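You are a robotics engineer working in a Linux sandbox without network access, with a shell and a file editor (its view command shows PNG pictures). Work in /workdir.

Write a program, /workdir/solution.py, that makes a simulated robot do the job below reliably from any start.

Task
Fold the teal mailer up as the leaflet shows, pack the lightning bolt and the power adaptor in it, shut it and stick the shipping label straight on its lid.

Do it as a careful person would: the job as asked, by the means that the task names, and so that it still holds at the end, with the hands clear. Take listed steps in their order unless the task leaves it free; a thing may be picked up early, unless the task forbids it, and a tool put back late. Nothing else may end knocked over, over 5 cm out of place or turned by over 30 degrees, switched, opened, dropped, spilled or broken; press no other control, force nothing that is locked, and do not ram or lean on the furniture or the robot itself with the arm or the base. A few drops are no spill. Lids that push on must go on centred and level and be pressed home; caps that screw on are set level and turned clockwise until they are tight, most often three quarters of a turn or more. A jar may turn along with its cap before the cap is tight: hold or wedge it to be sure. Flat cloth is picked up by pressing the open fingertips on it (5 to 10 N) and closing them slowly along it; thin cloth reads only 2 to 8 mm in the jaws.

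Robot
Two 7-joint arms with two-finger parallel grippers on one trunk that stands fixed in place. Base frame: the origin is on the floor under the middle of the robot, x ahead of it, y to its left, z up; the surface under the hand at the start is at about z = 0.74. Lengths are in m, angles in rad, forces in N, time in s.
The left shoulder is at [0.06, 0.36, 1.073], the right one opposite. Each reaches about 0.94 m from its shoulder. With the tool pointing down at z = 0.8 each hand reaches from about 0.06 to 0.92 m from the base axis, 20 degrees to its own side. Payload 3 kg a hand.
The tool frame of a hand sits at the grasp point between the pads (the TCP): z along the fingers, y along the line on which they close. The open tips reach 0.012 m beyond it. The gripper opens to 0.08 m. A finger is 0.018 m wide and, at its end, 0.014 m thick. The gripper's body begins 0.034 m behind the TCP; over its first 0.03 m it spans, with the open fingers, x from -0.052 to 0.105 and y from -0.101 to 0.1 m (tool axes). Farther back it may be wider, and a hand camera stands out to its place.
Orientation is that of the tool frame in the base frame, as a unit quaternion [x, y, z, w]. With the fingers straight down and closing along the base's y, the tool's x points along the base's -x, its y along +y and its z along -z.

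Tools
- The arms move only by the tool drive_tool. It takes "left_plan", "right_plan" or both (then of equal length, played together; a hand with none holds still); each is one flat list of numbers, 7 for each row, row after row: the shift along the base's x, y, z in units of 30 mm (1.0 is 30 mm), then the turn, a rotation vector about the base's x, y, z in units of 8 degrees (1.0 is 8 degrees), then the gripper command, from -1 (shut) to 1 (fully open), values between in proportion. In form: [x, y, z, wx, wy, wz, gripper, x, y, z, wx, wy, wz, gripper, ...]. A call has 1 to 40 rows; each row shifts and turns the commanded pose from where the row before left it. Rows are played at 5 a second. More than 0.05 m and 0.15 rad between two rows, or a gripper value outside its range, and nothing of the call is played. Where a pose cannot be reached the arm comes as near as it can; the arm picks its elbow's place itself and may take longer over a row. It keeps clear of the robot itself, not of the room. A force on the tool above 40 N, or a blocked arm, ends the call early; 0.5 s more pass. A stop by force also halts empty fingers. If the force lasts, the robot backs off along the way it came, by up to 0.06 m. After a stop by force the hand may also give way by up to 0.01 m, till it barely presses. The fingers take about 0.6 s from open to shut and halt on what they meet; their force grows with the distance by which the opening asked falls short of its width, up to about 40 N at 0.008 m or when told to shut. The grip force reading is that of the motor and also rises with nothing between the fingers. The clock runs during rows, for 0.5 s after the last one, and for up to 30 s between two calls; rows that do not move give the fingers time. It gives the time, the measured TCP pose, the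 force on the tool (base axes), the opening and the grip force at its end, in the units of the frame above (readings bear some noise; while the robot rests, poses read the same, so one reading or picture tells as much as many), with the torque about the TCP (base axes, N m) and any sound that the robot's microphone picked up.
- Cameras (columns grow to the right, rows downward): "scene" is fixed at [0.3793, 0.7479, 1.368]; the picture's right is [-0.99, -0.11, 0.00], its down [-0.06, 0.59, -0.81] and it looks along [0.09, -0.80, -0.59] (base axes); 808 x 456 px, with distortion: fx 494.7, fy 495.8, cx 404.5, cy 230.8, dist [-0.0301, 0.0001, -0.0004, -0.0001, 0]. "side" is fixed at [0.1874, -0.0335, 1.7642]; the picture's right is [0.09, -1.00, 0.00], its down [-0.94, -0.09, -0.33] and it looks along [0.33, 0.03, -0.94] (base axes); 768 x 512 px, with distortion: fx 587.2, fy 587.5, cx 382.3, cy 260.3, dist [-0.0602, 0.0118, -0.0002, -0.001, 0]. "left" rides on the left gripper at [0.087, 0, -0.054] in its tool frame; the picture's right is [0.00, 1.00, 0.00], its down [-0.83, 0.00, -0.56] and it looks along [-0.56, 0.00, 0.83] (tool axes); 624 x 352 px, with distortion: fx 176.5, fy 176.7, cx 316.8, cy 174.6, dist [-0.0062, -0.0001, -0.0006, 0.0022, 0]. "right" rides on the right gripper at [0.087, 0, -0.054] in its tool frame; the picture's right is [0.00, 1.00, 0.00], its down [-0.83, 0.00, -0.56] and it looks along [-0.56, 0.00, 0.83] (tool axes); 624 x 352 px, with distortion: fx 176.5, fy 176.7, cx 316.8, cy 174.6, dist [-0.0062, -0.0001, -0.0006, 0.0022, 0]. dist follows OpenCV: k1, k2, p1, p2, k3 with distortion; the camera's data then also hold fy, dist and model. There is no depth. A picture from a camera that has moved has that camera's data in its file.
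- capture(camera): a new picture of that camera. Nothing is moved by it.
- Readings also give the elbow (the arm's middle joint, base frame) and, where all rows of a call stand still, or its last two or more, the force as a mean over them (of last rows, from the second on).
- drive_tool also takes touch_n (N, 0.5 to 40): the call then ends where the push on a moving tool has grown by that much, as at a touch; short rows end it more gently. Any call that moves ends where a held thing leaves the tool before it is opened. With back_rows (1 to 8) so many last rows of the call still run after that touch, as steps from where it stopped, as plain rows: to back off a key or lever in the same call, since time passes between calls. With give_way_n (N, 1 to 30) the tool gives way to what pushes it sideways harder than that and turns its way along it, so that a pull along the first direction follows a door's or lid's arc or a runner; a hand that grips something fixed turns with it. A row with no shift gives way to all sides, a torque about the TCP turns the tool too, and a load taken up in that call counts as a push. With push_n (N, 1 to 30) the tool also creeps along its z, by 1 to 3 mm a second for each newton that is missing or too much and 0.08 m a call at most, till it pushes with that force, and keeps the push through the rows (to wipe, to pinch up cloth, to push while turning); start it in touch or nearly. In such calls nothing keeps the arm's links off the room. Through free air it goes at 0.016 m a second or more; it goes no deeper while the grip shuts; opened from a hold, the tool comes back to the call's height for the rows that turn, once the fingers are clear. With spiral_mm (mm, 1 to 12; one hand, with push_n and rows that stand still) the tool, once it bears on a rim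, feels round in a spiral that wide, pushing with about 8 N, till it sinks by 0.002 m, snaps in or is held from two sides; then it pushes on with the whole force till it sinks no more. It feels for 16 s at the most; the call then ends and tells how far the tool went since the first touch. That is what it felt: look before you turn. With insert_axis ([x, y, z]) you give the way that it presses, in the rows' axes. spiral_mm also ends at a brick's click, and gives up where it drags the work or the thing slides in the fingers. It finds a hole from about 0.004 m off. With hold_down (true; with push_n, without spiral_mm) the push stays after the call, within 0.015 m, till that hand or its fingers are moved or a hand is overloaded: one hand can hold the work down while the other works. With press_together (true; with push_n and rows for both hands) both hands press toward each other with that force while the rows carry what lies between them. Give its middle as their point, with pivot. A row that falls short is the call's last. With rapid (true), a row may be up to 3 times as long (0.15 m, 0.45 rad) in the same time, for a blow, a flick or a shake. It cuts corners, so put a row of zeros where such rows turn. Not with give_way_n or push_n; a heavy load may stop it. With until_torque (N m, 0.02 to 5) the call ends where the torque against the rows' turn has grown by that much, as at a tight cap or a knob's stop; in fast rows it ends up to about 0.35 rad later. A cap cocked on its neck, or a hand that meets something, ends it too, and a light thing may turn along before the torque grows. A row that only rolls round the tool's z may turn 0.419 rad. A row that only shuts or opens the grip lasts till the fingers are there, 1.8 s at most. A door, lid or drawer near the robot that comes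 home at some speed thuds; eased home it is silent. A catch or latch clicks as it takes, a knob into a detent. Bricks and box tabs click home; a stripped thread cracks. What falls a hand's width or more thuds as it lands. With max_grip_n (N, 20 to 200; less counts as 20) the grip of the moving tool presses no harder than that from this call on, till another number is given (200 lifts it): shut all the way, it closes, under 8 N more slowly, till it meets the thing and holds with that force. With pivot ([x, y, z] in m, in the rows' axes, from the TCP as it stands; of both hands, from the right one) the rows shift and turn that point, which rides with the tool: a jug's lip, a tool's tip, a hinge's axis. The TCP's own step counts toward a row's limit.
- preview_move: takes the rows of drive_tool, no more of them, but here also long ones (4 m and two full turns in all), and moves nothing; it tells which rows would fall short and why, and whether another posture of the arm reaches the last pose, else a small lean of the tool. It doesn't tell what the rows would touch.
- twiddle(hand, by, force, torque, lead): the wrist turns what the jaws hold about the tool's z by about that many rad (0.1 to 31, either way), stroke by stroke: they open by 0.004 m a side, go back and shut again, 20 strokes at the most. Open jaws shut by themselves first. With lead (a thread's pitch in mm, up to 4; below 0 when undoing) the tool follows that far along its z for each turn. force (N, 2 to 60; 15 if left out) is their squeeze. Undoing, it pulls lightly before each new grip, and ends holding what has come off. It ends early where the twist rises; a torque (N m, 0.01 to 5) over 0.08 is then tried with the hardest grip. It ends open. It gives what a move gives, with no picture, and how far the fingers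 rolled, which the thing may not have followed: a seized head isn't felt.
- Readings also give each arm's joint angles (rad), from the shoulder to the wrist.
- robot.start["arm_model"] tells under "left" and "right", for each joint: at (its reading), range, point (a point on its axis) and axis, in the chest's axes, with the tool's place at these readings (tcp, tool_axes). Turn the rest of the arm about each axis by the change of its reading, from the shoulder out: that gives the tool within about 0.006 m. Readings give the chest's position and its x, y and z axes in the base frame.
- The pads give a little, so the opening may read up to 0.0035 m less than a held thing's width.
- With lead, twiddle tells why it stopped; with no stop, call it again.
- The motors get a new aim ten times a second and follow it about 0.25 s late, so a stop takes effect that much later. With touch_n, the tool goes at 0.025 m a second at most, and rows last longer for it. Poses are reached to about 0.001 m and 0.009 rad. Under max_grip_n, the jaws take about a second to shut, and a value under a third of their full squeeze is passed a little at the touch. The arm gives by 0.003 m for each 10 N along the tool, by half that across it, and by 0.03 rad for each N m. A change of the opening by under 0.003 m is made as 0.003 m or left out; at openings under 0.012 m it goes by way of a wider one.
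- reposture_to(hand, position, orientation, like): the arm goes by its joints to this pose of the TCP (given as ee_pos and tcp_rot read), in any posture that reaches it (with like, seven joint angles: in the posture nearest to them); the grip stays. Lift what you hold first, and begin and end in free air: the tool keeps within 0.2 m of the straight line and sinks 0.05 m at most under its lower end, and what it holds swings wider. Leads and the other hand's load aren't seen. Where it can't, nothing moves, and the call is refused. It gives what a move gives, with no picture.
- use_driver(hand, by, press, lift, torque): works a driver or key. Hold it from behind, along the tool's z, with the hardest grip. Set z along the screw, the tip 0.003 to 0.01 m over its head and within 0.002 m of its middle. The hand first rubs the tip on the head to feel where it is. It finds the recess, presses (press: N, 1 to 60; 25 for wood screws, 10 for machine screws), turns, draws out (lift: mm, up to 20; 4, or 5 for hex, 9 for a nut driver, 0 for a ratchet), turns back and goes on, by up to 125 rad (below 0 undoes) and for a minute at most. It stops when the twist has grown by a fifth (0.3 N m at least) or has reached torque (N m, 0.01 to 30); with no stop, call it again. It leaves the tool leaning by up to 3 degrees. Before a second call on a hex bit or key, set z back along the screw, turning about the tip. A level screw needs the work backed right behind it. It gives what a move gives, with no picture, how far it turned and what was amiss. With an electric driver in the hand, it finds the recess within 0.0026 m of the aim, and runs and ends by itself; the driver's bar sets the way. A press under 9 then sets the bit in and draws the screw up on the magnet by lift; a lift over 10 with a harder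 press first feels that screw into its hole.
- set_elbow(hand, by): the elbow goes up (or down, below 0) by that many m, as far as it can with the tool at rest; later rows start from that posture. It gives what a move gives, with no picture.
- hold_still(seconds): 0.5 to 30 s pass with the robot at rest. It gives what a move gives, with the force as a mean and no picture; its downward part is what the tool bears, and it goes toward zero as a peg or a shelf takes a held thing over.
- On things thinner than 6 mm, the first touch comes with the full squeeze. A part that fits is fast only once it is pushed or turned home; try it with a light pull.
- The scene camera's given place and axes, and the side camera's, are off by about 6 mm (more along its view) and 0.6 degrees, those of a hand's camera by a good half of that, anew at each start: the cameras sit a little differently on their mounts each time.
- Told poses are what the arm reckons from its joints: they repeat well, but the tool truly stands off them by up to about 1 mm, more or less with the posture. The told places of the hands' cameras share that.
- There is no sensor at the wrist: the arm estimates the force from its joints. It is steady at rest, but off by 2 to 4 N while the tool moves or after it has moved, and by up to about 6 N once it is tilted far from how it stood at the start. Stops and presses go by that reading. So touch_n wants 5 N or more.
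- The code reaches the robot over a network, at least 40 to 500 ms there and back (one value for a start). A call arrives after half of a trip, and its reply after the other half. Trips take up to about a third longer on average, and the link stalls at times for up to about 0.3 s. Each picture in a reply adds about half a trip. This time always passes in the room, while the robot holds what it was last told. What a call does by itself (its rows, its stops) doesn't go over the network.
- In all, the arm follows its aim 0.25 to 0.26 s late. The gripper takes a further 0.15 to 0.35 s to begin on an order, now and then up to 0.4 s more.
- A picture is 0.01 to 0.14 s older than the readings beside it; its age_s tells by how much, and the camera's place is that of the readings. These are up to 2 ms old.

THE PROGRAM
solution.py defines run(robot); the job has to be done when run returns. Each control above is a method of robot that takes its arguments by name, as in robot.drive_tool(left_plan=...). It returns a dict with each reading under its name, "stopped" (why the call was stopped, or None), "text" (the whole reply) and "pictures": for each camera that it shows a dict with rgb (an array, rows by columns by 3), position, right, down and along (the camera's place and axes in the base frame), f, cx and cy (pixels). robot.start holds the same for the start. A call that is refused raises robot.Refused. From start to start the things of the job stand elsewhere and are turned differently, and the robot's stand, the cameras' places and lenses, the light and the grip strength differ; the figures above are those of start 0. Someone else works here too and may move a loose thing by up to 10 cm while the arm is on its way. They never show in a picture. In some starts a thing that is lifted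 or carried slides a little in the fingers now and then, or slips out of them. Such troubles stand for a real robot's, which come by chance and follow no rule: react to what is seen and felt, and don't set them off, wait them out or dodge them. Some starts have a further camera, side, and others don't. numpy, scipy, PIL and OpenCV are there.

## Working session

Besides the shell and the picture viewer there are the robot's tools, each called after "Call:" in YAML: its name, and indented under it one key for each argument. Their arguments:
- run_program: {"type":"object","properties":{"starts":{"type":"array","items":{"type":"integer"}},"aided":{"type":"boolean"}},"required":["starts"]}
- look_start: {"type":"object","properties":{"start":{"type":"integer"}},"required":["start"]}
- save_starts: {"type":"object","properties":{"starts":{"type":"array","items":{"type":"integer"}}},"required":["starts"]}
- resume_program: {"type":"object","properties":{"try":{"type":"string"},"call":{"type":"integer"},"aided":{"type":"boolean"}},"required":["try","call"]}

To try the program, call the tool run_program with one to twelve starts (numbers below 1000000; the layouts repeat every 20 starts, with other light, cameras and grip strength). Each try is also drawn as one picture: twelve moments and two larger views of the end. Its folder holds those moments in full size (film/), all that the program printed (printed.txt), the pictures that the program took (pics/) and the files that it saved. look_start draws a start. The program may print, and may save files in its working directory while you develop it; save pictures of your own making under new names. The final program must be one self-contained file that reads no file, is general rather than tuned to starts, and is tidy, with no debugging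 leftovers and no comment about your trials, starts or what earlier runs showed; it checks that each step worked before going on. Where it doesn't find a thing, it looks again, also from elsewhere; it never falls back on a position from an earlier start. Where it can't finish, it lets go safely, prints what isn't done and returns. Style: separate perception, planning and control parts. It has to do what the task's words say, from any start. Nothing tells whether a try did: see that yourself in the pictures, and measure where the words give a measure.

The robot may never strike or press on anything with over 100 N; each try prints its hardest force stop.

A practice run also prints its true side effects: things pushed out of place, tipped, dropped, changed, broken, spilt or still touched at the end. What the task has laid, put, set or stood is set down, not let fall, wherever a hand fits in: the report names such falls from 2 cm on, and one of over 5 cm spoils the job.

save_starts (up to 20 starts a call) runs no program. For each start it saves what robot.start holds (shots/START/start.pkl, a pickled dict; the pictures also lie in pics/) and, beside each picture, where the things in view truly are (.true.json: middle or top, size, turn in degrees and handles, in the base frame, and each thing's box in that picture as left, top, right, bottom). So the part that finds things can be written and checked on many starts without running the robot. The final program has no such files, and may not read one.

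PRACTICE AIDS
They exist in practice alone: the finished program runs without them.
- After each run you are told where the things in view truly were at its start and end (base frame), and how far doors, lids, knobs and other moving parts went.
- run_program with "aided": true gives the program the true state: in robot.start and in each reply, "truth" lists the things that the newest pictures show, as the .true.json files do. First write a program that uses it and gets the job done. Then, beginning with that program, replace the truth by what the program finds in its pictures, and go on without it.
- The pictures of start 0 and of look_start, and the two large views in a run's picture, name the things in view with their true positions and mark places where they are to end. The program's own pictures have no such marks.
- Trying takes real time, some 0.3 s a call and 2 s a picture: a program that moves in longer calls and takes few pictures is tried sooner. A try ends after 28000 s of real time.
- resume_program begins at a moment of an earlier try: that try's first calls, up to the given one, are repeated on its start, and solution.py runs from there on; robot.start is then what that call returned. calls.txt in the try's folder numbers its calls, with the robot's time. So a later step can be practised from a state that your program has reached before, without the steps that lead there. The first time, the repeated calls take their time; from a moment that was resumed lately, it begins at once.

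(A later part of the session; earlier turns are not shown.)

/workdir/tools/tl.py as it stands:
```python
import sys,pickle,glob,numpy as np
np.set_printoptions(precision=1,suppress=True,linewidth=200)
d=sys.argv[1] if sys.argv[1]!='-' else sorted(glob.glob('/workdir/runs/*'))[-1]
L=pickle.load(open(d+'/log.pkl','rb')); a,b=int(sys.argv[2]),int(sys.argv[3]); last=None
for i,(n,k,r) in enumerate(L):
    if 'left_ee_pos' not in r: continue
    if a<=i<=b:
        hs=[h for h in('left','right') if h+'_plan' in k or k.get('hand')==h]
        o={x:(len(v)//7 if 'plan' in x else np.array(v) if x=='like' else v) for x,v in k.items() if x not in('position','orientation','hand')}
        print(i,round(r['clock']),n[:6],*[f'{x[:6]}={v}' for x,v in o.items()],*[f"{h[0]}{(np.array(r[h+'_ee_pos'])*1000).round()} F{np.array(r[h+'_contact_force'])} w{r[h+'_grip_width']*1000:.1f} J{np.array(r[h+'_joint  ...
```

```bash
cd /workdir && sed -E 's/ J\[[^]]*\]//g' runs/069_start19/dbg.txt | sed -n '8,200p' | cut -c1-200; sed -E 's/ J\[[^]]*\]//g' runs/069_start17/dbg.txt | tail -7 | cut -c1-200; python3 tools/tl.py runs/069_start19 75 78;  python3 tools/tl.py runs/069_start5 14 32
```

```text
50 #35 over: r[ 28.1 -52.8  61.3] w0.0 F[-1.2 -3.2  2.7] l[ 1.9 17.6 17.3] w40.3 F[-1.8  6.2 12.9] box[ 2. -2.  1.] 8/0 f=111
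56 #42 ==== 2 back box [593. -36. 740.] 8.0: l[ 25.4 185.2 330.6] w0.0 F[-0.3  0.5 -0.8] r[ -26.9 -180.   329.6] w0.0 F[-2.   1.6  2.3] box[0. 0. 2.] 8/0 f=62
56 #42 carry right (60, 0) [-0.9  1.5  1.7  1.8 -1.1  1.3 -2.4]:
80 #51 carried: r[ 60.4 -94.1  27.8] w2.8 F[-0.9 -0.6  1.5] box[ 0.  3. -2.] -90/17 f=33
98 #58 125: r[ 60.5 -95.1  27.5] w2.8 F[-0.9 -3.  -0.9] l[-116.1  -21.6  114.7] w2.4 F[-6.6  3.9 -1. ] box[-1.  0.  2.] -90/12 f=39
113 #65 laid: r[  60.2 -103.3  120.3] w29.7 F[-0.8 -0.4 -0.4] l[-478.8  -45.   340.5] w0.0 F[-0.3  0.9 -0.2] box[0. 2. 1.] -90/0 b=57 f=62
122 #72 ==== 3 walls box [427.  10. 740.] -90.0: l[-184.3   -2.2  330.3] w0.0 F[-0.9 -1.2 -0.8] r[184.4  -1.8 330.3] w0.0 F[-0.5 -1.1  1.4] box[0. 0. 1.] -90/0 b=57 f=62
142 #81 over: l[-202.4    0.3   14.9] w79.8 F[-2.3 -3.4 18.7] r[30.6 22.3 44.8] w0.0 F[2.3 5.  6.8] box[-0. -3.  1.] -91/0 b=143 f=61 lbe=-14 l=4 rbe=-14 t=-13
161 #85 over: l[-202.     1.6   14.9] w79.8 F[ 1.  -0.1 17. ] r[ 30.5 -18.5  46.8] w0.0 F[ 1.7 -5.4  7.1] box[0. 5. 1.] -89/0 b=79 f=143 lfe=-13 l=3 rfe=-13 t=-13
171 #93 ==== 4 left side box [431.  10. 740.] -89.0: l[-185.3   -1.4  330.4] w0.0 F[-1.3 -0.1 -1.3] r[185.1  -6.3 330.6] w0.0 F[ 0.8 -1.6  0.6] box[0. 0. 2.] -89/0 b=79 f=82 l=3 t=-13
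176 #98 holding: r[ 64.7 -60.9  53.7] w2.8 F[-1.3 -0.8  2.8] box[0. 0. 1.] -89/0 b=78 f=85 l=3 t=-13
186 #100 dwell: l[-66.3 -75.8  50.4] w79.8 F[-1.9  1.6  0.3] box[-0. -1.  2.] -89/0 b=74 f=85 lfe=144 l=3 t=-13
199 #102 dwell: l[-112.    31.7   45. ] w79.4 F[-1.8 -1.5 -0.8] box[0. 0. 2.] -89/0 b=69 f=85 lbe=154 lfe=83 l=3 t=-13
214 #111 ears: l[-286.2   -7.4  144.8] w0.0 F[-0.9 -0.8 -1.5] box[-0. -1.  2.] -89/0 b=76 f=85 lbe=87 lfe=83 l=3 t=-13
224 #115 raised: l[-116.5   -8.   103.3] w0.0 F[-2.3 -0.1 -1.3] box[0. 0. 2.] -89/0 b=75 f=85 lbe=88 lfe=89 li=4 lo=85 lt=5 l=3 ri=5 t=-13
232 #116 rolled: l[-85.4   3.1  47.6] w19.2 F[ 7.4 -4.1 24.2] box[0. 1. 1.] -90/0 b=76 f=85 lbe=89 lfe=90 li=112 lo=90 lt=48 l=3 ri=5 t=-13
236 #117 8.4: l[-87.8   3.1  45.5] w14.0 F[ 2.4 -5.4 20.1] box[0. 1. 1.] -90/0 b=78 f=84 lbe=90 lfe=90 li=116 lo=90 lt=53 l=3 ri=5 t=-13
239 #118 open: l[-87.    3.7  35.9] w19.2 F[ 3.  -3.6 19. ] box[-2.  0.  1.] -89/0 b=79 f=84 lbe=89 lfe=89 li=114 lo=90 lt=51 l=3 ri=5 t=-13
246 #121 8.0: l[-90.3   4.2  34.9] w9.5 F[-1.7 -3.5 21.6] box[-1.  1.  1.] -89/0 b=81 f=84 lbe=90 lfe=90 li=120 lo=90 lt=59 l=3 ri=5 t=-13
249 #122 open: l[-89.4   4.5  34.1] w15.4 F[-0.9 -4.  22.5] box[-1.  1.  1.] -89/0 b=82 f=84 lbe=90 lfe=90 li=107 lo=90 lt=68 l=3 ri=5 t=-13
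255 #125 8.8: l[-89.2   5.   33.7] w9.8 F[-6.3 -2.8 24.2] box[0. 0. 2.] -89/0 b=83 f=85 lbe=90 lfe=90 li=107 lo=90 lt=72 l=3 ri=5 t=-13
258 #126 open: l[-88.1   5.1  32.5] w15.0 F[-0.  -0.6 20.2] box[0. 0. 1.] -89/0 <heard: click, click> b=84 f=85 lbe=90 lfe=90 li=98 lo=90 lt=82 l=3 ri=5 t=-13
277 #138 ==== 5 right side box [429.  11. 740.] -89.0: l[-183.3    5.1  329.7] w0.0 F[-1.4 -0.7 -0.9] r[186.4  -1.7 330.5] w0.0 F[-0.4 -0.7  1.3] box[0. 0. 1.] -89/0 b=88 f=87 lbe=90 lfe=90 li=91 lo=9
282 #143 holding: l[-64.5 -61.4  53.4] w2.8 F[-1.5 -1.   0. ] box[ 1. -0.  4.] -89/2 b=88 f=87 lbe=90 lfe=90 li=91 lo=90 lt=88 t=-13
291 #145 dwell: r[ 66.9 -74.6  50.7] w80.0 F[ 1.7 -1.4  0.9] box[ 1. -0.  4.] -89/2 b=88 f=87 lbe=90 lfe=90 li=91 lo=90 lt=88 rfe=145 t=-13
305 #147 dwell: r[112.1  15.2  43.9] w80.0 F[-0.7 -2.5  1.7] box[1. 1. 4.] -89/3 b=88 f=88 lbe=90 lfe=90 li=91 lo=90 lt=88 rbe=151 rfe=84 t=-13
312 #152 ears: r[284.3  -8.6 145.4] w0.0 F[-1.3 -0.4  2.1] box[ 1. -0.  4.] -89/3 b=89 f=88 lbe=90 lfe=90 li=91 lo=90 lt=88 rbe=86 rfe=84 t=-13
322 #156 raised: r[115.3  -8.8 103.6] w0.0 F[ 1.7 -1.5  2.8] box[0. 0. 5.] -89/3 b=89 f=88 lbe=90 lfe=90 li=91 lo=90 lt=88 rbe=89 rfe=89 ri=4 ro=86 rt=5 t=-13
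330 #157 rolled: r[85.1  2.6 45.7] w19.2 F[-6.1 -2.9 19.5] box[0. 1. 1.] -88/0 b=89 f=86 lbe=90 lfe=90 li=91 lo=90 lt=88 rbe=90 rfe=90 ri=62 ro=90 rt=98 t=-13
335 #158 8.4: r[86.1  2.6 45.8] w18.5 F[-0.4 -6.3 23.2] box[0. 1. 1.] -88/0 b=89 f=85 lbe=90 lfe=90 li=91 lo=90 lt=88 rbe=89 rfe=89 ri=66 ro=89 rt=96 t=-13
337 #159 open: r[86.   2.7 45.8] w18.5 F[-1.7 -6.  23.4] box[0. 1. 1.] -88/0 b=89 f=85 lbe=90 lfe=90 li=91 lo=90 lt=88 rbe=89 rfe=89 ri=67 ro=89 rt=95 t=-13
344 #162 8.0: r[87.5  2.7 46.2] w16.8 F[ 1.5 -8.9 21.5] box[2. 2. 1.] -89/0 b=89 f=85 lbe=90 lfe=90 li=91 lo=90 lt=88 rbe=90 rfe=90 ri=80 ro=90 rt=84 t=-13
346 #163 open: r[87.9  3.2 44.7] w17.8 F[-0.6 -8.7 21.8] box[2. 2. 1.] -89/0 b=89 f=85 lbe=90 lfe=90 li=91 lo=90 lt=88 rbe=90 rfe=89 ri=78 ro=89 rt=87 t=-13
354 #166 8.8: r[89.3  4.1 43.5] w13.3 F[-0.7 -7.3 22.5] box[2. 2. 1.] -88/0 b=89 f=85 lbe=90 lfe=90 li=91 lo=90 lt=88 rbe=90 rfe=90 ri=101 ro=90 rt=72 t=-13
356 #167 open: r[89.2  4.7 32.8] w16.8 F[ 0.3 -5.2 21.7] box[ 2. -0.  1.] -89/0 b=89 f=85 lbe=90 lfe=90 li=91 lo=90 lt=88 rbe=89 rfe=89 ri=94 ro=89 rt=76 t=-13
362 #170 7.6: r[91.   4.7 33.5] w10.1 F[ 5.  -5.2 21.5] box[ 1. -0.  1.] -89/0 b=89 f=85 lbe=90 lfe=90 li=91 lo=90 lt=88 rbe=90 rfe=90 ri=109 ro=90 rt=69 t=-13
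365 #171 open: r[90.3  5.1 33.1] w15.0 F[ 3.2 -4.5 23. ] box[ 1. -0.  1.] -89/0 b=89 f=85 lbe=90 lfe=90 li=91 lo=90 lt=88 rbe=90 rfe=90 ri=109 ro=90 rt=69 t=-13
371 #174 8.4: r[89.8  4.5 31.3] w9.8 F[ 7.8 -3.7 21.5] box[0. 0. 2.] -89/0 <heard: click, click> b=89 f=86 lbe=90 lfe=90 li=91 lo=90 lt=88 rbe=90 rfe=90 ri=92 ro=90 rt=89 t=-13
374 #175 open: r[88.9  4.4 31.2] w14.7 F[ 6.2 -3.3 21.4] box[0. 0. 1.] -89/0 b=89 f=86 lbe=90 lfe=90 li=91 lo=90 lt=88 rbe=90 rfe=90 ri=90 ro=90 rt=90 t=-13
392 #187 ==== 6 bolt box [427.   9. 740.] -89.0: l[-187.2    5.1  330.5] w0.0 F[-0.5  0.6 -2.1] r[183.5  -1.3 330.1] w0.0 F[-1.  -1.2  2.3] box[0. 0. 1.] -89/0 b=89 f=89 lbe=90 lfe=90 li=91 lo=90 lt=8
399 #191 gripped: l[-371.3  296.9   18.1] w0.0 F[ 0.4  1.4 -2. ] box[0. 0. 1.] -89/0 b=89 f=89 lbe=90 lfe=90 li=91 lo=90 lt=88 l=2 rbe=90 rfe=90 ri=90 ro=90 rt=89 t=-13
408 #195 low: l[-20.6   0.9  36.5] w0.0 F[ 0.6 -0.4 -0.9] box[0. 0. 1.] -89/0 b=89 f=89 lbe=90 lfe=90 li=91 lo=90 lt=88 l=2 rbe=90 rfe=90 ri=90 ro=90 rt=89 t=-13
420 #206 ==== 7 adaptor box [427.   9. 740.] -89.0: l[-185.     3.2  330.3] w0.0 F[-1.   0.5 -1.2] r[184.9  -3.1 330.2] w0.0 F[-0.3 -1.7  2.6] box[0. 0. 1.] -89/0 b=89 f=89 lbe=90 lfe=90 li=91 lo=90 l
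426 #210 gripped: l[-308.8  179.6   21.7] w37.4 F[-1.7 -0.2  0.6] box[0. 0. 1.] -89/0 b=89 f=89 lbe=90 lfe=90 li=91 lo=90 lt=88 l=2 rbe=90 rfe=90 ri=90 ro=90 rt=89 t=-13
436 #214 low: l[41.  -5.3 36.5] w37.4 F[ 0.1 -0.  -0.4] box[0. 0. 1.] -89/0 b=89 f=89 lbe=90 lfe=90 li=91 lo=90 lt=88 l=2 rbe=90 rfe=90 ri=90 ro=90 rt=89 t=-13
444 #223 ==== 8 left flaps box [426.   5. 740.] -89.0: l[-188.2    4.5  330.5] w0.0 F[-0.9 -1.2 -1.8] r[181.8  -2.1 330.3] w0.0 F[-0.7 -2.6  1.2] box[0. 0. 1.] -89/0 b=89 f=89 lbe=90 lfe=90 li=91 lo=9
470 #232 tuck: l[-63.6  15.3 147.8] w2.4 F[-1.3 -4.2 -1. ] r[  49.  -102.5   74.2] w79.8 F[ 2.5 -1.7 21.1] box[ 1. 10.  3.] -92/1 b=90 f=91 lbe=90 lfe=90 li=92 lo=90 lt=88 lw=-29 l=9 rbe=90 rfe=90 ri=
504 #244 wing: l[-83.8  -2.9 135.3] w44.8 F[-2.  -1.  -1.2] r[  48.2 -103.1   74. ] w79.8 F[ 1.3 -3.9 21.6] box[3. 4. 1.] -88/0 b=90 f=91 lbe=90 lfe=90 li=92 lo=90 lt=88 lw=96 l=2 rbe=90 rfe=90 ri=90 
518 #254 ==== 9 right flap box [430.   2. 740.] -88.0: l[-188.1    1.9  330. ] w0.0 F[-0.5  0.8 -0.8] r[181.5  -9.7 330. ] w0.0 F[-1.4 -1.8  1.5] box[0. 0. 1.] -88/0 b=90 f=91 lbe=90 lfe=90 li=92 lo=9
545 #265 wing: r[ 84.7  -2.1 135.1] w45.8 F[ 3.  -1.1  3. ] l[ -49.4 -103.2   73.3] w79.4 F[-2.5 -1.8 22.7] box[1. 2. 2.] -87/0 b=90 f=91 lbe=90 lfe=90 li=92 lo=90 lt=88 lw=53 l=2 rbe=90 rfe=90 ri=90 
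563 #277 ==== 10 wings box [432.   1. 740.] -87.0: l[-185.7    7.5  329.6] w0.0 F[-1.  -0.8 -1.4] r[183.6 -13.  329.6] w0.0 F[-1.4  0.1  1.7] box[0. 0. 1.] -87/0 b=90 f=91 lbe=90 lfe=90 li=92 lo=90 lt
579 #280 flat: l[-70.4  48.3 139.6] w12.3 F[-6.1 -2.5 -2.6] r[ 68.6  46.7 140.7] w12.3 F[ 0.3 -0.5  3.9] box[-10.  -3.   1.] -88/0 b=90 f=91 lbe=90 lfe=90 li=92 lo=90 lt=88 lw=165 rbe=90 rfe=90 ri=90 
591 #286 ==== 11 shut box [433.  16. 740.] -88.0: l[-171.1    3.6  328.7] w0.0 F[-0.9 -1.2 -1.5] r[198.8  -9.6 330. ] w0.0 F[-0.  -1.3  1.6] box[0. 0. 1.] -88/0 b=90 f=91 lbe=90 lfe=90 li=92 lo=90 lt=
604 #289 tucked: r[ -2.2 -14.5  90.7] w68.6 F[ 0.2 -3.1  8.4] box[-0. -3.  1.] -88/0 b=91 f=90 lbe=90 lfe=90 li=92 lo=90 lt=87 lw=95 l=59 rbe=90 rfe=90 ri=90 ro=90 rt=89 rw=88 t=116
606 #290 down: r[ -2.5 -19.8  85.2] w80.0 F[ 2.2 -0.9 11.7] box[-1. -6.  1.] -88/0 b=91 f=90 lbe=90 lfe=90 li=92 lo=90 lt=87 lw=95 l=81 rbe=90 rfe=90 ri=91 ro=90 rt=89 rw=89 t=98
610 #292 pressed: r[ -1.4 -36.9  73.5] w0.0 F[ 2.8 -2.6 10.3] box[-0. 15.  1.] -89/0 b=91 f=90 lbe=90 lfe=90 li=92 lo=90 lt=87 lw=95 l=92 rbe=90 rfe=90 ri=91 ro=90 rt=89 rw=89 t=88
615 #298 ==== 12 label box [448.  17. 740.] -89.0: l[-185.9  -13.9  328.6] w0.0 F[-1.3 -0.4 -1.1] r[185.8 -18.6 330. ] w0.0 F[-1.8 -2.9  1.6] box[0. 0. 1.] -89/0 b=91 f=90 lbe=90 lfe=90 li=92 lo=90 lt
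624 #306 at label: r[363.8 118.2  94.9] w54.2 F[-2.  -0.5  2.2] box[0. 0. 1.] -89/0 b=91 f=90 lbe=90 lfe=90 li=92 lo=90 lt=87 lw=95 l=92 rbe=90 rfe=90 ri=91 ro=90 rt=89 rw=89 t=88
641 #313 laid: r[ 22.1 -38.6  91.5] w0.3 F[-2.5 -0.4  2.3] box[0. 0. 1.] -89/0 b=91 f=90 lbe=90 lfe=90 li=92 lo=90 lt=87 lw=95 l=92 rbe=90 rfe=90 ri=91 ro=90 rt=89 rw=89 t=88
648 #315 pinned: r[ 22.5 -37.9  90.9] w0.3 F[-2.4  1.1 -0.7] l[22.6 27.  79.4] w0.0 F[-3.1 -2.9 10.5] box[0. 0. 1.] -89/0 b=91 f=90 lbe=90 lfe=90 li=93 lo=90 lt=87 lw=95 l=92 rbe=90 rfe=90 ri=91 ro=90
655 #317 TROUBLE the right hand fell short of its poseleft_joint angles: [0.73, 0.504, -0.047, 2.042, 0.265, 0.812, -2.642] | right_joint angles: [2.503, -0.747, -1.557, 2.738, -1.99, 1.332, 0.778] | 
130 #76 laid: r[  60.2 -105.1  122.5] w29.6 F[ 0.2  1.  -2.2] l[-479.1  -59.9  340.8] w0.0 F[-2.2 -0.4 -0.2] box[0. 1. 1.] -90/0 b=58 f=56
137 #83 ==== 3 walls box [441. 240. 740.] -90.0: l[-184.7   -1.   331.6] w0.0 F[-1.7 -1.1 -0.2] r[184.8  -1.  330. ] w0.0 F[0.5 0.5 0.4] box[0. 0. 1.] -90/0 b=58 f=56
156 #91 over: l[-29.3  22.5  46.2] w0.0 F[-0.5  3.   7.5] r[202.2   0.5  14.7] w80.0 F[ 0.6 -3.7 16.9] box[-1. -2.  1.] -89/0 b=142 f=56 lbe=-12 l=2 rbe=-12 t=-15
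176 #95 over: l[-29.7 -18.1  47.2] w0.0 F[-0.4 -5.4  4.8] r[201.2   2.1  14.7] w79.8 F[-1.   0.3 17.7] box[-1.  9.  1.] -92/0 b=79 f=140 lfe=-8 l=2 rfe=-8 t=-15
189 #105 ==== 4 left side box [448. 240. 740.] -92.0: l[-184.7  -13.5  330. ] w0.0 F[-0.1  0.8  1.1] r[185.6   0.2 330.1] w0.0 F[ 2.4 -0.2  0.1] box[0. 0. 1.] -92/0 b=79 f=80 l=2 t=-15
195 #110 holding: r[ 64.4 -60.4  53. ] w3.0 F[1.1 0.7 1.6] box[1. 1. 2.] -92/0 b=76 f=85 t=-15
197 #111 TROUBLE the left hand fell short of its poseleft_joint angles: [0.63, -0.787, -1.126, 3.032, -1.004, 0.824, -1.124] | left hand out of reach, approached as far as the arm can: row 5 (row 5: t
75 128 drive_ left_p=6 l[427. 211. 757.] F[1.4 1.  1.2] w79.8 J[-0.1  0.4  0.3  2.6 -0.8  0.2 -0.6] 
76 129 drive_ left_p=8 push_n=18.0 hold_d=True insert=[0, 0, -1] l[427. 213. 755.] F[ 0.  -0.4  0.6] w79.8 J[-0.1  0.4  0.3  2.6 -0.8  0.2 -0.6] stopped in row 2 (left hand): the force on the tool passed its limit at 40 N (the readings
77 131 drive_ left_p=8 push_n=18.0 hold_d=True insert=[0, 0, -1] l[427. 213. 755.] F[-3.9  1.6 19.1] w79.8 J[-0.1  0.4  0.3  2.6 -0.8  0.2 -0.6] 
78 135 drive_ right_=16 r[512. -20. 800.] F[ 0.1 -2.5  1.8] w0.0 J[ 0.4  0.7  0.1  1.8  0.2  1.1 -2.7] 
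14 14 drive_ left_p=2 l[433.  77. 764.] F[-0.4 -1.  -0.7] w0.0 J[ 0.6  0.4  0.1  2.5 -0.1  0.2  0.3] 
15 15 drive_ right_=1 r[558. -17. 764.] F[-0.7 -0.3  1.4] w40.2 J[ 0.6  0.7 -0.1  1.8  0.6  0.9 -2.4] 
16 19 drive_ left_p=16 right_=16 l[437.  75. 752.] F[-7.4  3.6  0.9] w0.0 J[ 0.6  0.5  0.1  2.4 -0.1  0.2  0.3] r[557. -15. 757.] F[-2.1 -5.3 14.9] w40.0 J[ 0.6  0.8 -0.1  1.8  0.6  0.9 -2.4] 
17 20 drive_ left_p=3 right_=3 l[438.  75. 752.] F[-8.2  4.2  1.4] w0.0 J[ 0.6  0.5  0.1  2.4 -0.1  0.2  0.3] r[557. -15. 757.] F[ 1.3 -6.3 13.4] w40.2 J[ 0.6  0.8 -0.1  1.8  0.6  0.9 -2.4] 
18 21 drive_ left_p=3 right_=3 l[439.  75. 752.] F[-11.8   8.1   3.7] w0.0 J[ 0.6  0.5  0.1  2.4 -0.1  0.2  0.3] r[557. -15. 757.] F[ 4.9 -5.7 12.1] w40.2 J[ 0.6  0.8 -0.1  1.8  0.6  0.8 -2.4] 
19 24 drive_ left_p=12 l[455.  66. 792.] F[-0.3  0.  -1.9] w0.0 J[ 0.5  0.4  0.1  2.4 -0.1  0.3  0.3] 
20 25 drive_ left_p=3 l[428.  79. 787.] F[-0.8 -1.  -1.3] w0.0 J[ 0.5  0.4  0.1  2.5 -0.1  0.3  0.3] 
21 29 drive_ left_p=17 right_=17 l[430.  78. 752.] F[-0.4  0.3  1.3] w10.0 J[ 0.6  0.5  0.1  2.5 -0.1  0.2  0.3] r[557. -14. 757.] F[-0.8 -0.7  4.7] w40.2 J[ 0.6  0.8 -0.1  1.8  0.6  0.9 -2.4] stopped in row 16 (left hand): the force on the tool passed its limit at 40 N (the reading
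22 30 drive_ left_p=1 l[426.  80. 754.] F[ 0.4 -0.5 -0.1] w0.0 J[ 0.6  0.5  0.1  2.5 -0.1  0.2  0.3] 
23 34 drive_ left_p=16 right_=16 l[433.  78. 752.] F[-1.6  1.   1.3] w0.1 J[ 0.6  0.5  0.1  2.5 -0.1  0.2  0.3] r[559. -16. 757.] F[-2.4 -5.5 17.7] w40.4 J[ 0.6  0.8 -0.1  1.8  0.6  0.9 -2.4] 
24 35 drive_ left_p=4 right_=4 l[435.  77. 752.] F[-2.8 -0.6  2.8] w0.0 J[ 0.6  0.5  0.1  2.4 -0.1  0.2  0.3] r[559. -16. 757.] F[ 2.1 -5.8 16.1] w40.4 J[ 0.6  0.8 -0.1  1.8  0.6  0.9 -2.4] 
25 36 drive_ left_p=4 right_=4 l[437.  76. 752.] F[-0.4 -1.7  0.1] w0.0 J[ 0.6  0.5  0.1  2.4 -0.1  0.2  0.3] r[559. -15. 758.] F[-0.6 -0.4  0.6] w40.2 J[ 0.6  0.8 -0.1  1.8  0.6  0.9 -2.4] stopped in row 4 (right hand): the force on the tool passed its limit at 40 N (the reading
26 37 drive_ left_p=1 l[433.  77. 754.] F[-0.6 -1.3  0.5] w0.0 J[ 0.6  0.5  0.1  2.5 -0.1  0.2  0.3] 
27 41 drive_ left_p=16 right_=16 l[438.  74. 752.] F[-2.7  1.8  2.4] w0.0 J[ 0.6  0.5  0.1  2.4 -0.1  0.2  0.3] r[559. -15. 757.] F[-2.7 -4.8 18.2] w40.4 J[ 0.6  0.8 -0.1  1.8  0.6  0.9 -2.4] 
28 42 drive_ left_p=4 right_=4 l[439.  74. 752.] F[-8.   5.9  2.9] w0.0 J[ 0.6  0.5  0.1  2.4 -0.1  0.2  0.3] r[559. -15. 757.] F[ 0.8 -6.  19. ] w40.4 J[ 0.6  0.8 -0.1  1.8  0.6  0.8 -2.4] 
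29 44 drive_ left_p=2 right_=2 l[439.  74. 752.] F[-11.6   6.5   4. ] w0.0 J[ 0.6  0.5  0.1  2.4 -0.1  0.2  0.3] r[559. -15. 757.] F[ 1.9 -7.2 18.8] w40.4 J[ 0.6  0.8 -0.1  1.8  0.6  0.8 -2.4] 
30 46 drive_ left_p=12 l[455.  66. 792.] F[-4.5  1.6 -1.7] w0.0 J[ 0.5  0.4  0.1  2.4 -0.1  0.4  0.3] 
31 48 drive_ left_p=2 l[431.  78. 789.] F[ 0.4 -0.7  0. ] w0.0 J[ 0.5  0.4  0.1  2.5 -0.1  0.3  0.3] 
32 52 drive_ left_p=22 l[496.  46. 799.] F[-3.3  2.6 -1. ] w0.1 J[ 0.7  0.5 -0.1  2.4 -0.2  0.   0.4] 
```

```bash
cd /workdir; ls; wc -l src/*.py tools/*.py; cat b.sh; cat src/geo.py src/card.py
```

```text
__pycache__
b.sh
old
p.sh
pics
runs
shots
solution.py
src
start0
tools
view
   64 src/card.py
  153 src/ctl.py
   30 src/dev.py
   97 src/geo.py
  430 src/job.py
   17 src/m1.py
  315 src/plan.py
   20 src/true.py
   38 tools/arm.py
   16 tools/cam.py
   67 tools/chk.py
    7 tools/crop.py
  155 tools/dry.py
   19 tools/geom.py
   41 tools/ik.py
    6 tools/lay.py
   15 tools/mont.py
   19 tools/pics.py
   11 tools/stops.py
   11 tools/summ.py
   10 tools/tl.py
 1541 total
#!/bin/bash
# usage: b.sh part...   (concatenates src/part.py into solution.py)
cd /workdir; : > solution.py; for p in "$@"; do cat src/$p.py >> solution.py; done; python3 -m py_compile solution.py && echo built
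import re
import time
from collections import namedtuple

import cv2
import numpy as np
from scipy.spatial.transform import Rotation

# ======================================================================================
# Geometry. Lengths are in mm and angles in degrees; only the Arms class speaks metres.
# ======================================================================================

TIP = 12.2          # fingertips, beyond the TCP
HALF_FINGER = 8.7   # half a finger's width
FINGER = 14.0       # a finger's thickness at its end
UP = np.array([0.0, 0.0, 1.0])
HAND = {1: "right", -1: "left"}
SIDE = {"right": 1, "left": -1}

Pose = namedtuple("Pose", "pos rot width")


def sin(angle):
    return np.sin(np.radians(angle))


def cos(angle):
    return np.cos(np.radians(angle))


def wrap(angle, middle=0.0):
    return (angle - middle + 180.0) % 360.0 - 180.0 + middle


def toward(heading, amount=1.0):
    return np.array([cos(heading), sin(heading)]) * amount


def spin(vector):
    """The rotation matrix of a rotation vector given in degrees."""
    return Rotation.from_rotvec(np.radians(vector)).as_matrix()


def attitude(heading, lean=(0.0, 0.0)):
    """The tool pointing down with its camera toward `heading`, then its wrist leant toward +x and +y."""
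    upright = np.array([[cos(heading), sin(heading), 0], [sin(heading), -cos(heading), 0], [0, 0, -1]])
    return spin([-lean[1], lean[0], 0]) @ upright


def heading_and_lean(rot):
    """The inverse of attitude()."""
    wrist = -rot[:, 2]
    flat = np.hypot(wrist[0], wrist[1])
    lean = wrist[:2] / max(flat, 1e-9) * np.degrees(np.arctan2(flat, wrist[2]))
    upright = spin([lean[1], -lean[0], 0]) @ rot
    return np.degrees(np.arctan2(upright[1, 0], upright[0, 0])), lean


def corner(heading, lean, direction, width=0.0):
    """The corner of the fingertips (tool axes) that stands out farthest in a direction."""
    signs = np.sign(np.round(np.asarray(direction, float) @ attitude(heading, lean), 6))
    return np.array([signs[0] * HALF_FINGER, signs[1] * (width / 2 + FINGER), TIP])


class Place:
    """A frame on the table. With side -1 its x is mirrored, so that one plan serves either hand."""

    def __init__(self, origin, yaw, side=1, pitch=0.0):
        self.origin = np.array(origin, float)
        self.yaw = float(yaw)
        self.side = side
        self.pitch = pitch
        self.axes = spin(UP * yaw) @ spin([pitch, 0, 0]) @ np.diag([side, 1.0, 1.0])

    def mirrored(self, side):
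        return Place(self.origin, self.yaw, side, self.pitch)

    def point(self, local):
        return self.origin + np.asarray(local, float) @ self.axes.T

    def local(self, point):
        return (np.asarray(point, float) - self.origin) @ self.axes

    def pose(self, point, heading, lean=(0.0, 0.0), width=0.0, tip=(0.0, 0.0, TIP)):
        """The pose that puts the tool's point `tip` (tool axes) at `point`."""
        rot = attitude(heading, lean)
        pos = np.asarray(point, float) - rot @ np.asarray(tip, float)
        return Pose(self.point(pos), self.axes @ rot @ np.diag([1.0, self.side, 1.0]), width)


def shifted(pose, by, width=None):
    return Pose(pose.pos + np.asarray(by, float), pose.rot, pose.width if width is None else width)


def opened(pose, width):
    return pose._replace(width=width)


# ======================================================================================
# The mailer. Its frame: the middle of its floor, y toward the lid, z up from the table.
# ======================================================================================

TABLE = 740.0
CARD = 3.0
MID = CARD / 2
HALF_DEPTH = 56.3     # front and back creases
EAR_X = 90.0
SIDE_X = 93.2
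WALL = 63.1           # every wall's height, crease to crease
TOP_Z = MID + WALL
LID_END = 229.1       # the crease between lid and tuck flap
WING_X = 82.0

Panel = namedtuple("Panel", "parent hinge outward outline")


def flat_panels():
    def both_ways(half):
        return half + [(-x, y) for x, y in reversed(half)]

    panels = {
        "floor": Panel(None, None, None, both_ways([(93.2, -56.3), (93.2, 56.3)])),
        "front": Panel("floor", (0, -56.3), (0, -1), both_ways([(90, -56.3), (90, -119.3), (11, -119.3), (7, -111.5)])),
        "back": Panel("floor", (0, 56.3), (0, 1), both_ways([(90, 56.3), (90, 119.4)])),
        "lid": Panel("back", (0, 119.4), (0, 1), both_ways([(82, 119.4), (82, 229.1)])),
        "tuck": Panel("lid", (0, 229.1), (0, 1), both_ways([(77.5, 229.1), (76, 266), (71, 279), (59, 285)])),
    }
    ear = [(90, 59), (141, 60), (141, 102), (116, 114.5), (90, 117)]
    for side, name in HAND.items():
        def add(part, parent, hinge, outline):
            panels[f"{name} {part}"] = Panel(parent, (side * hinge, 0), (side, 0), [(side * x, y) for x, y in outline])

        add("front ear", "front", EAR_X, [(x, -y) for x, y in ear])
        add("back ear", "back", EAR_X, ear)
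        add("wing", "lid", WING_X, [(82, 121), (97, 125), (112, 136), (125, 152), (134.5, 170), (134.5, 203), (82, 222)])
        add("outer", "floor", SIDE_X, [(93.2, -57.5), (156.3, -57.5), (156.3, 57.5), (93.2, 57.5)])
        add("top", f"{name} outer", 156.3, [(156.3, -54), (163, -54), (163, 54), (156.3, 54)])
        add("inner", f"{name} top", 163, [(163, -54), (222.5, -51), (222.5, 51), (163, 51)])
    return panels


PANELS = flat_panels()


def fold(angles):
    """For each panel, the rotation and shift that take it from the flat sheet to the given crease angles."""
    placed = {"floor": (np.eye(3), np.zeros(3))}
    for name, panel in PANELS.items():
        if panel.parent:
            rot, shift = placed[panel.parent]
            hinge = np.array([*panel.hinge, MID])
            own = spin(np.array([panel.outward[1], -panel.outward[0], 0]) * angles.get(name, 0.0))
            placed[name] = rot @ own, rot @ (hinge - own @ hinge) + shift
    return placed


def on_panel(angles, name, x, y, off=0.0):
    """Where a point of the flat sheet, `off` above its middle plane, lies once folded."""
    rot, shift = fold(angles)[name]
    return rot @ np.array([x, y, MID + off]) + shift
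```

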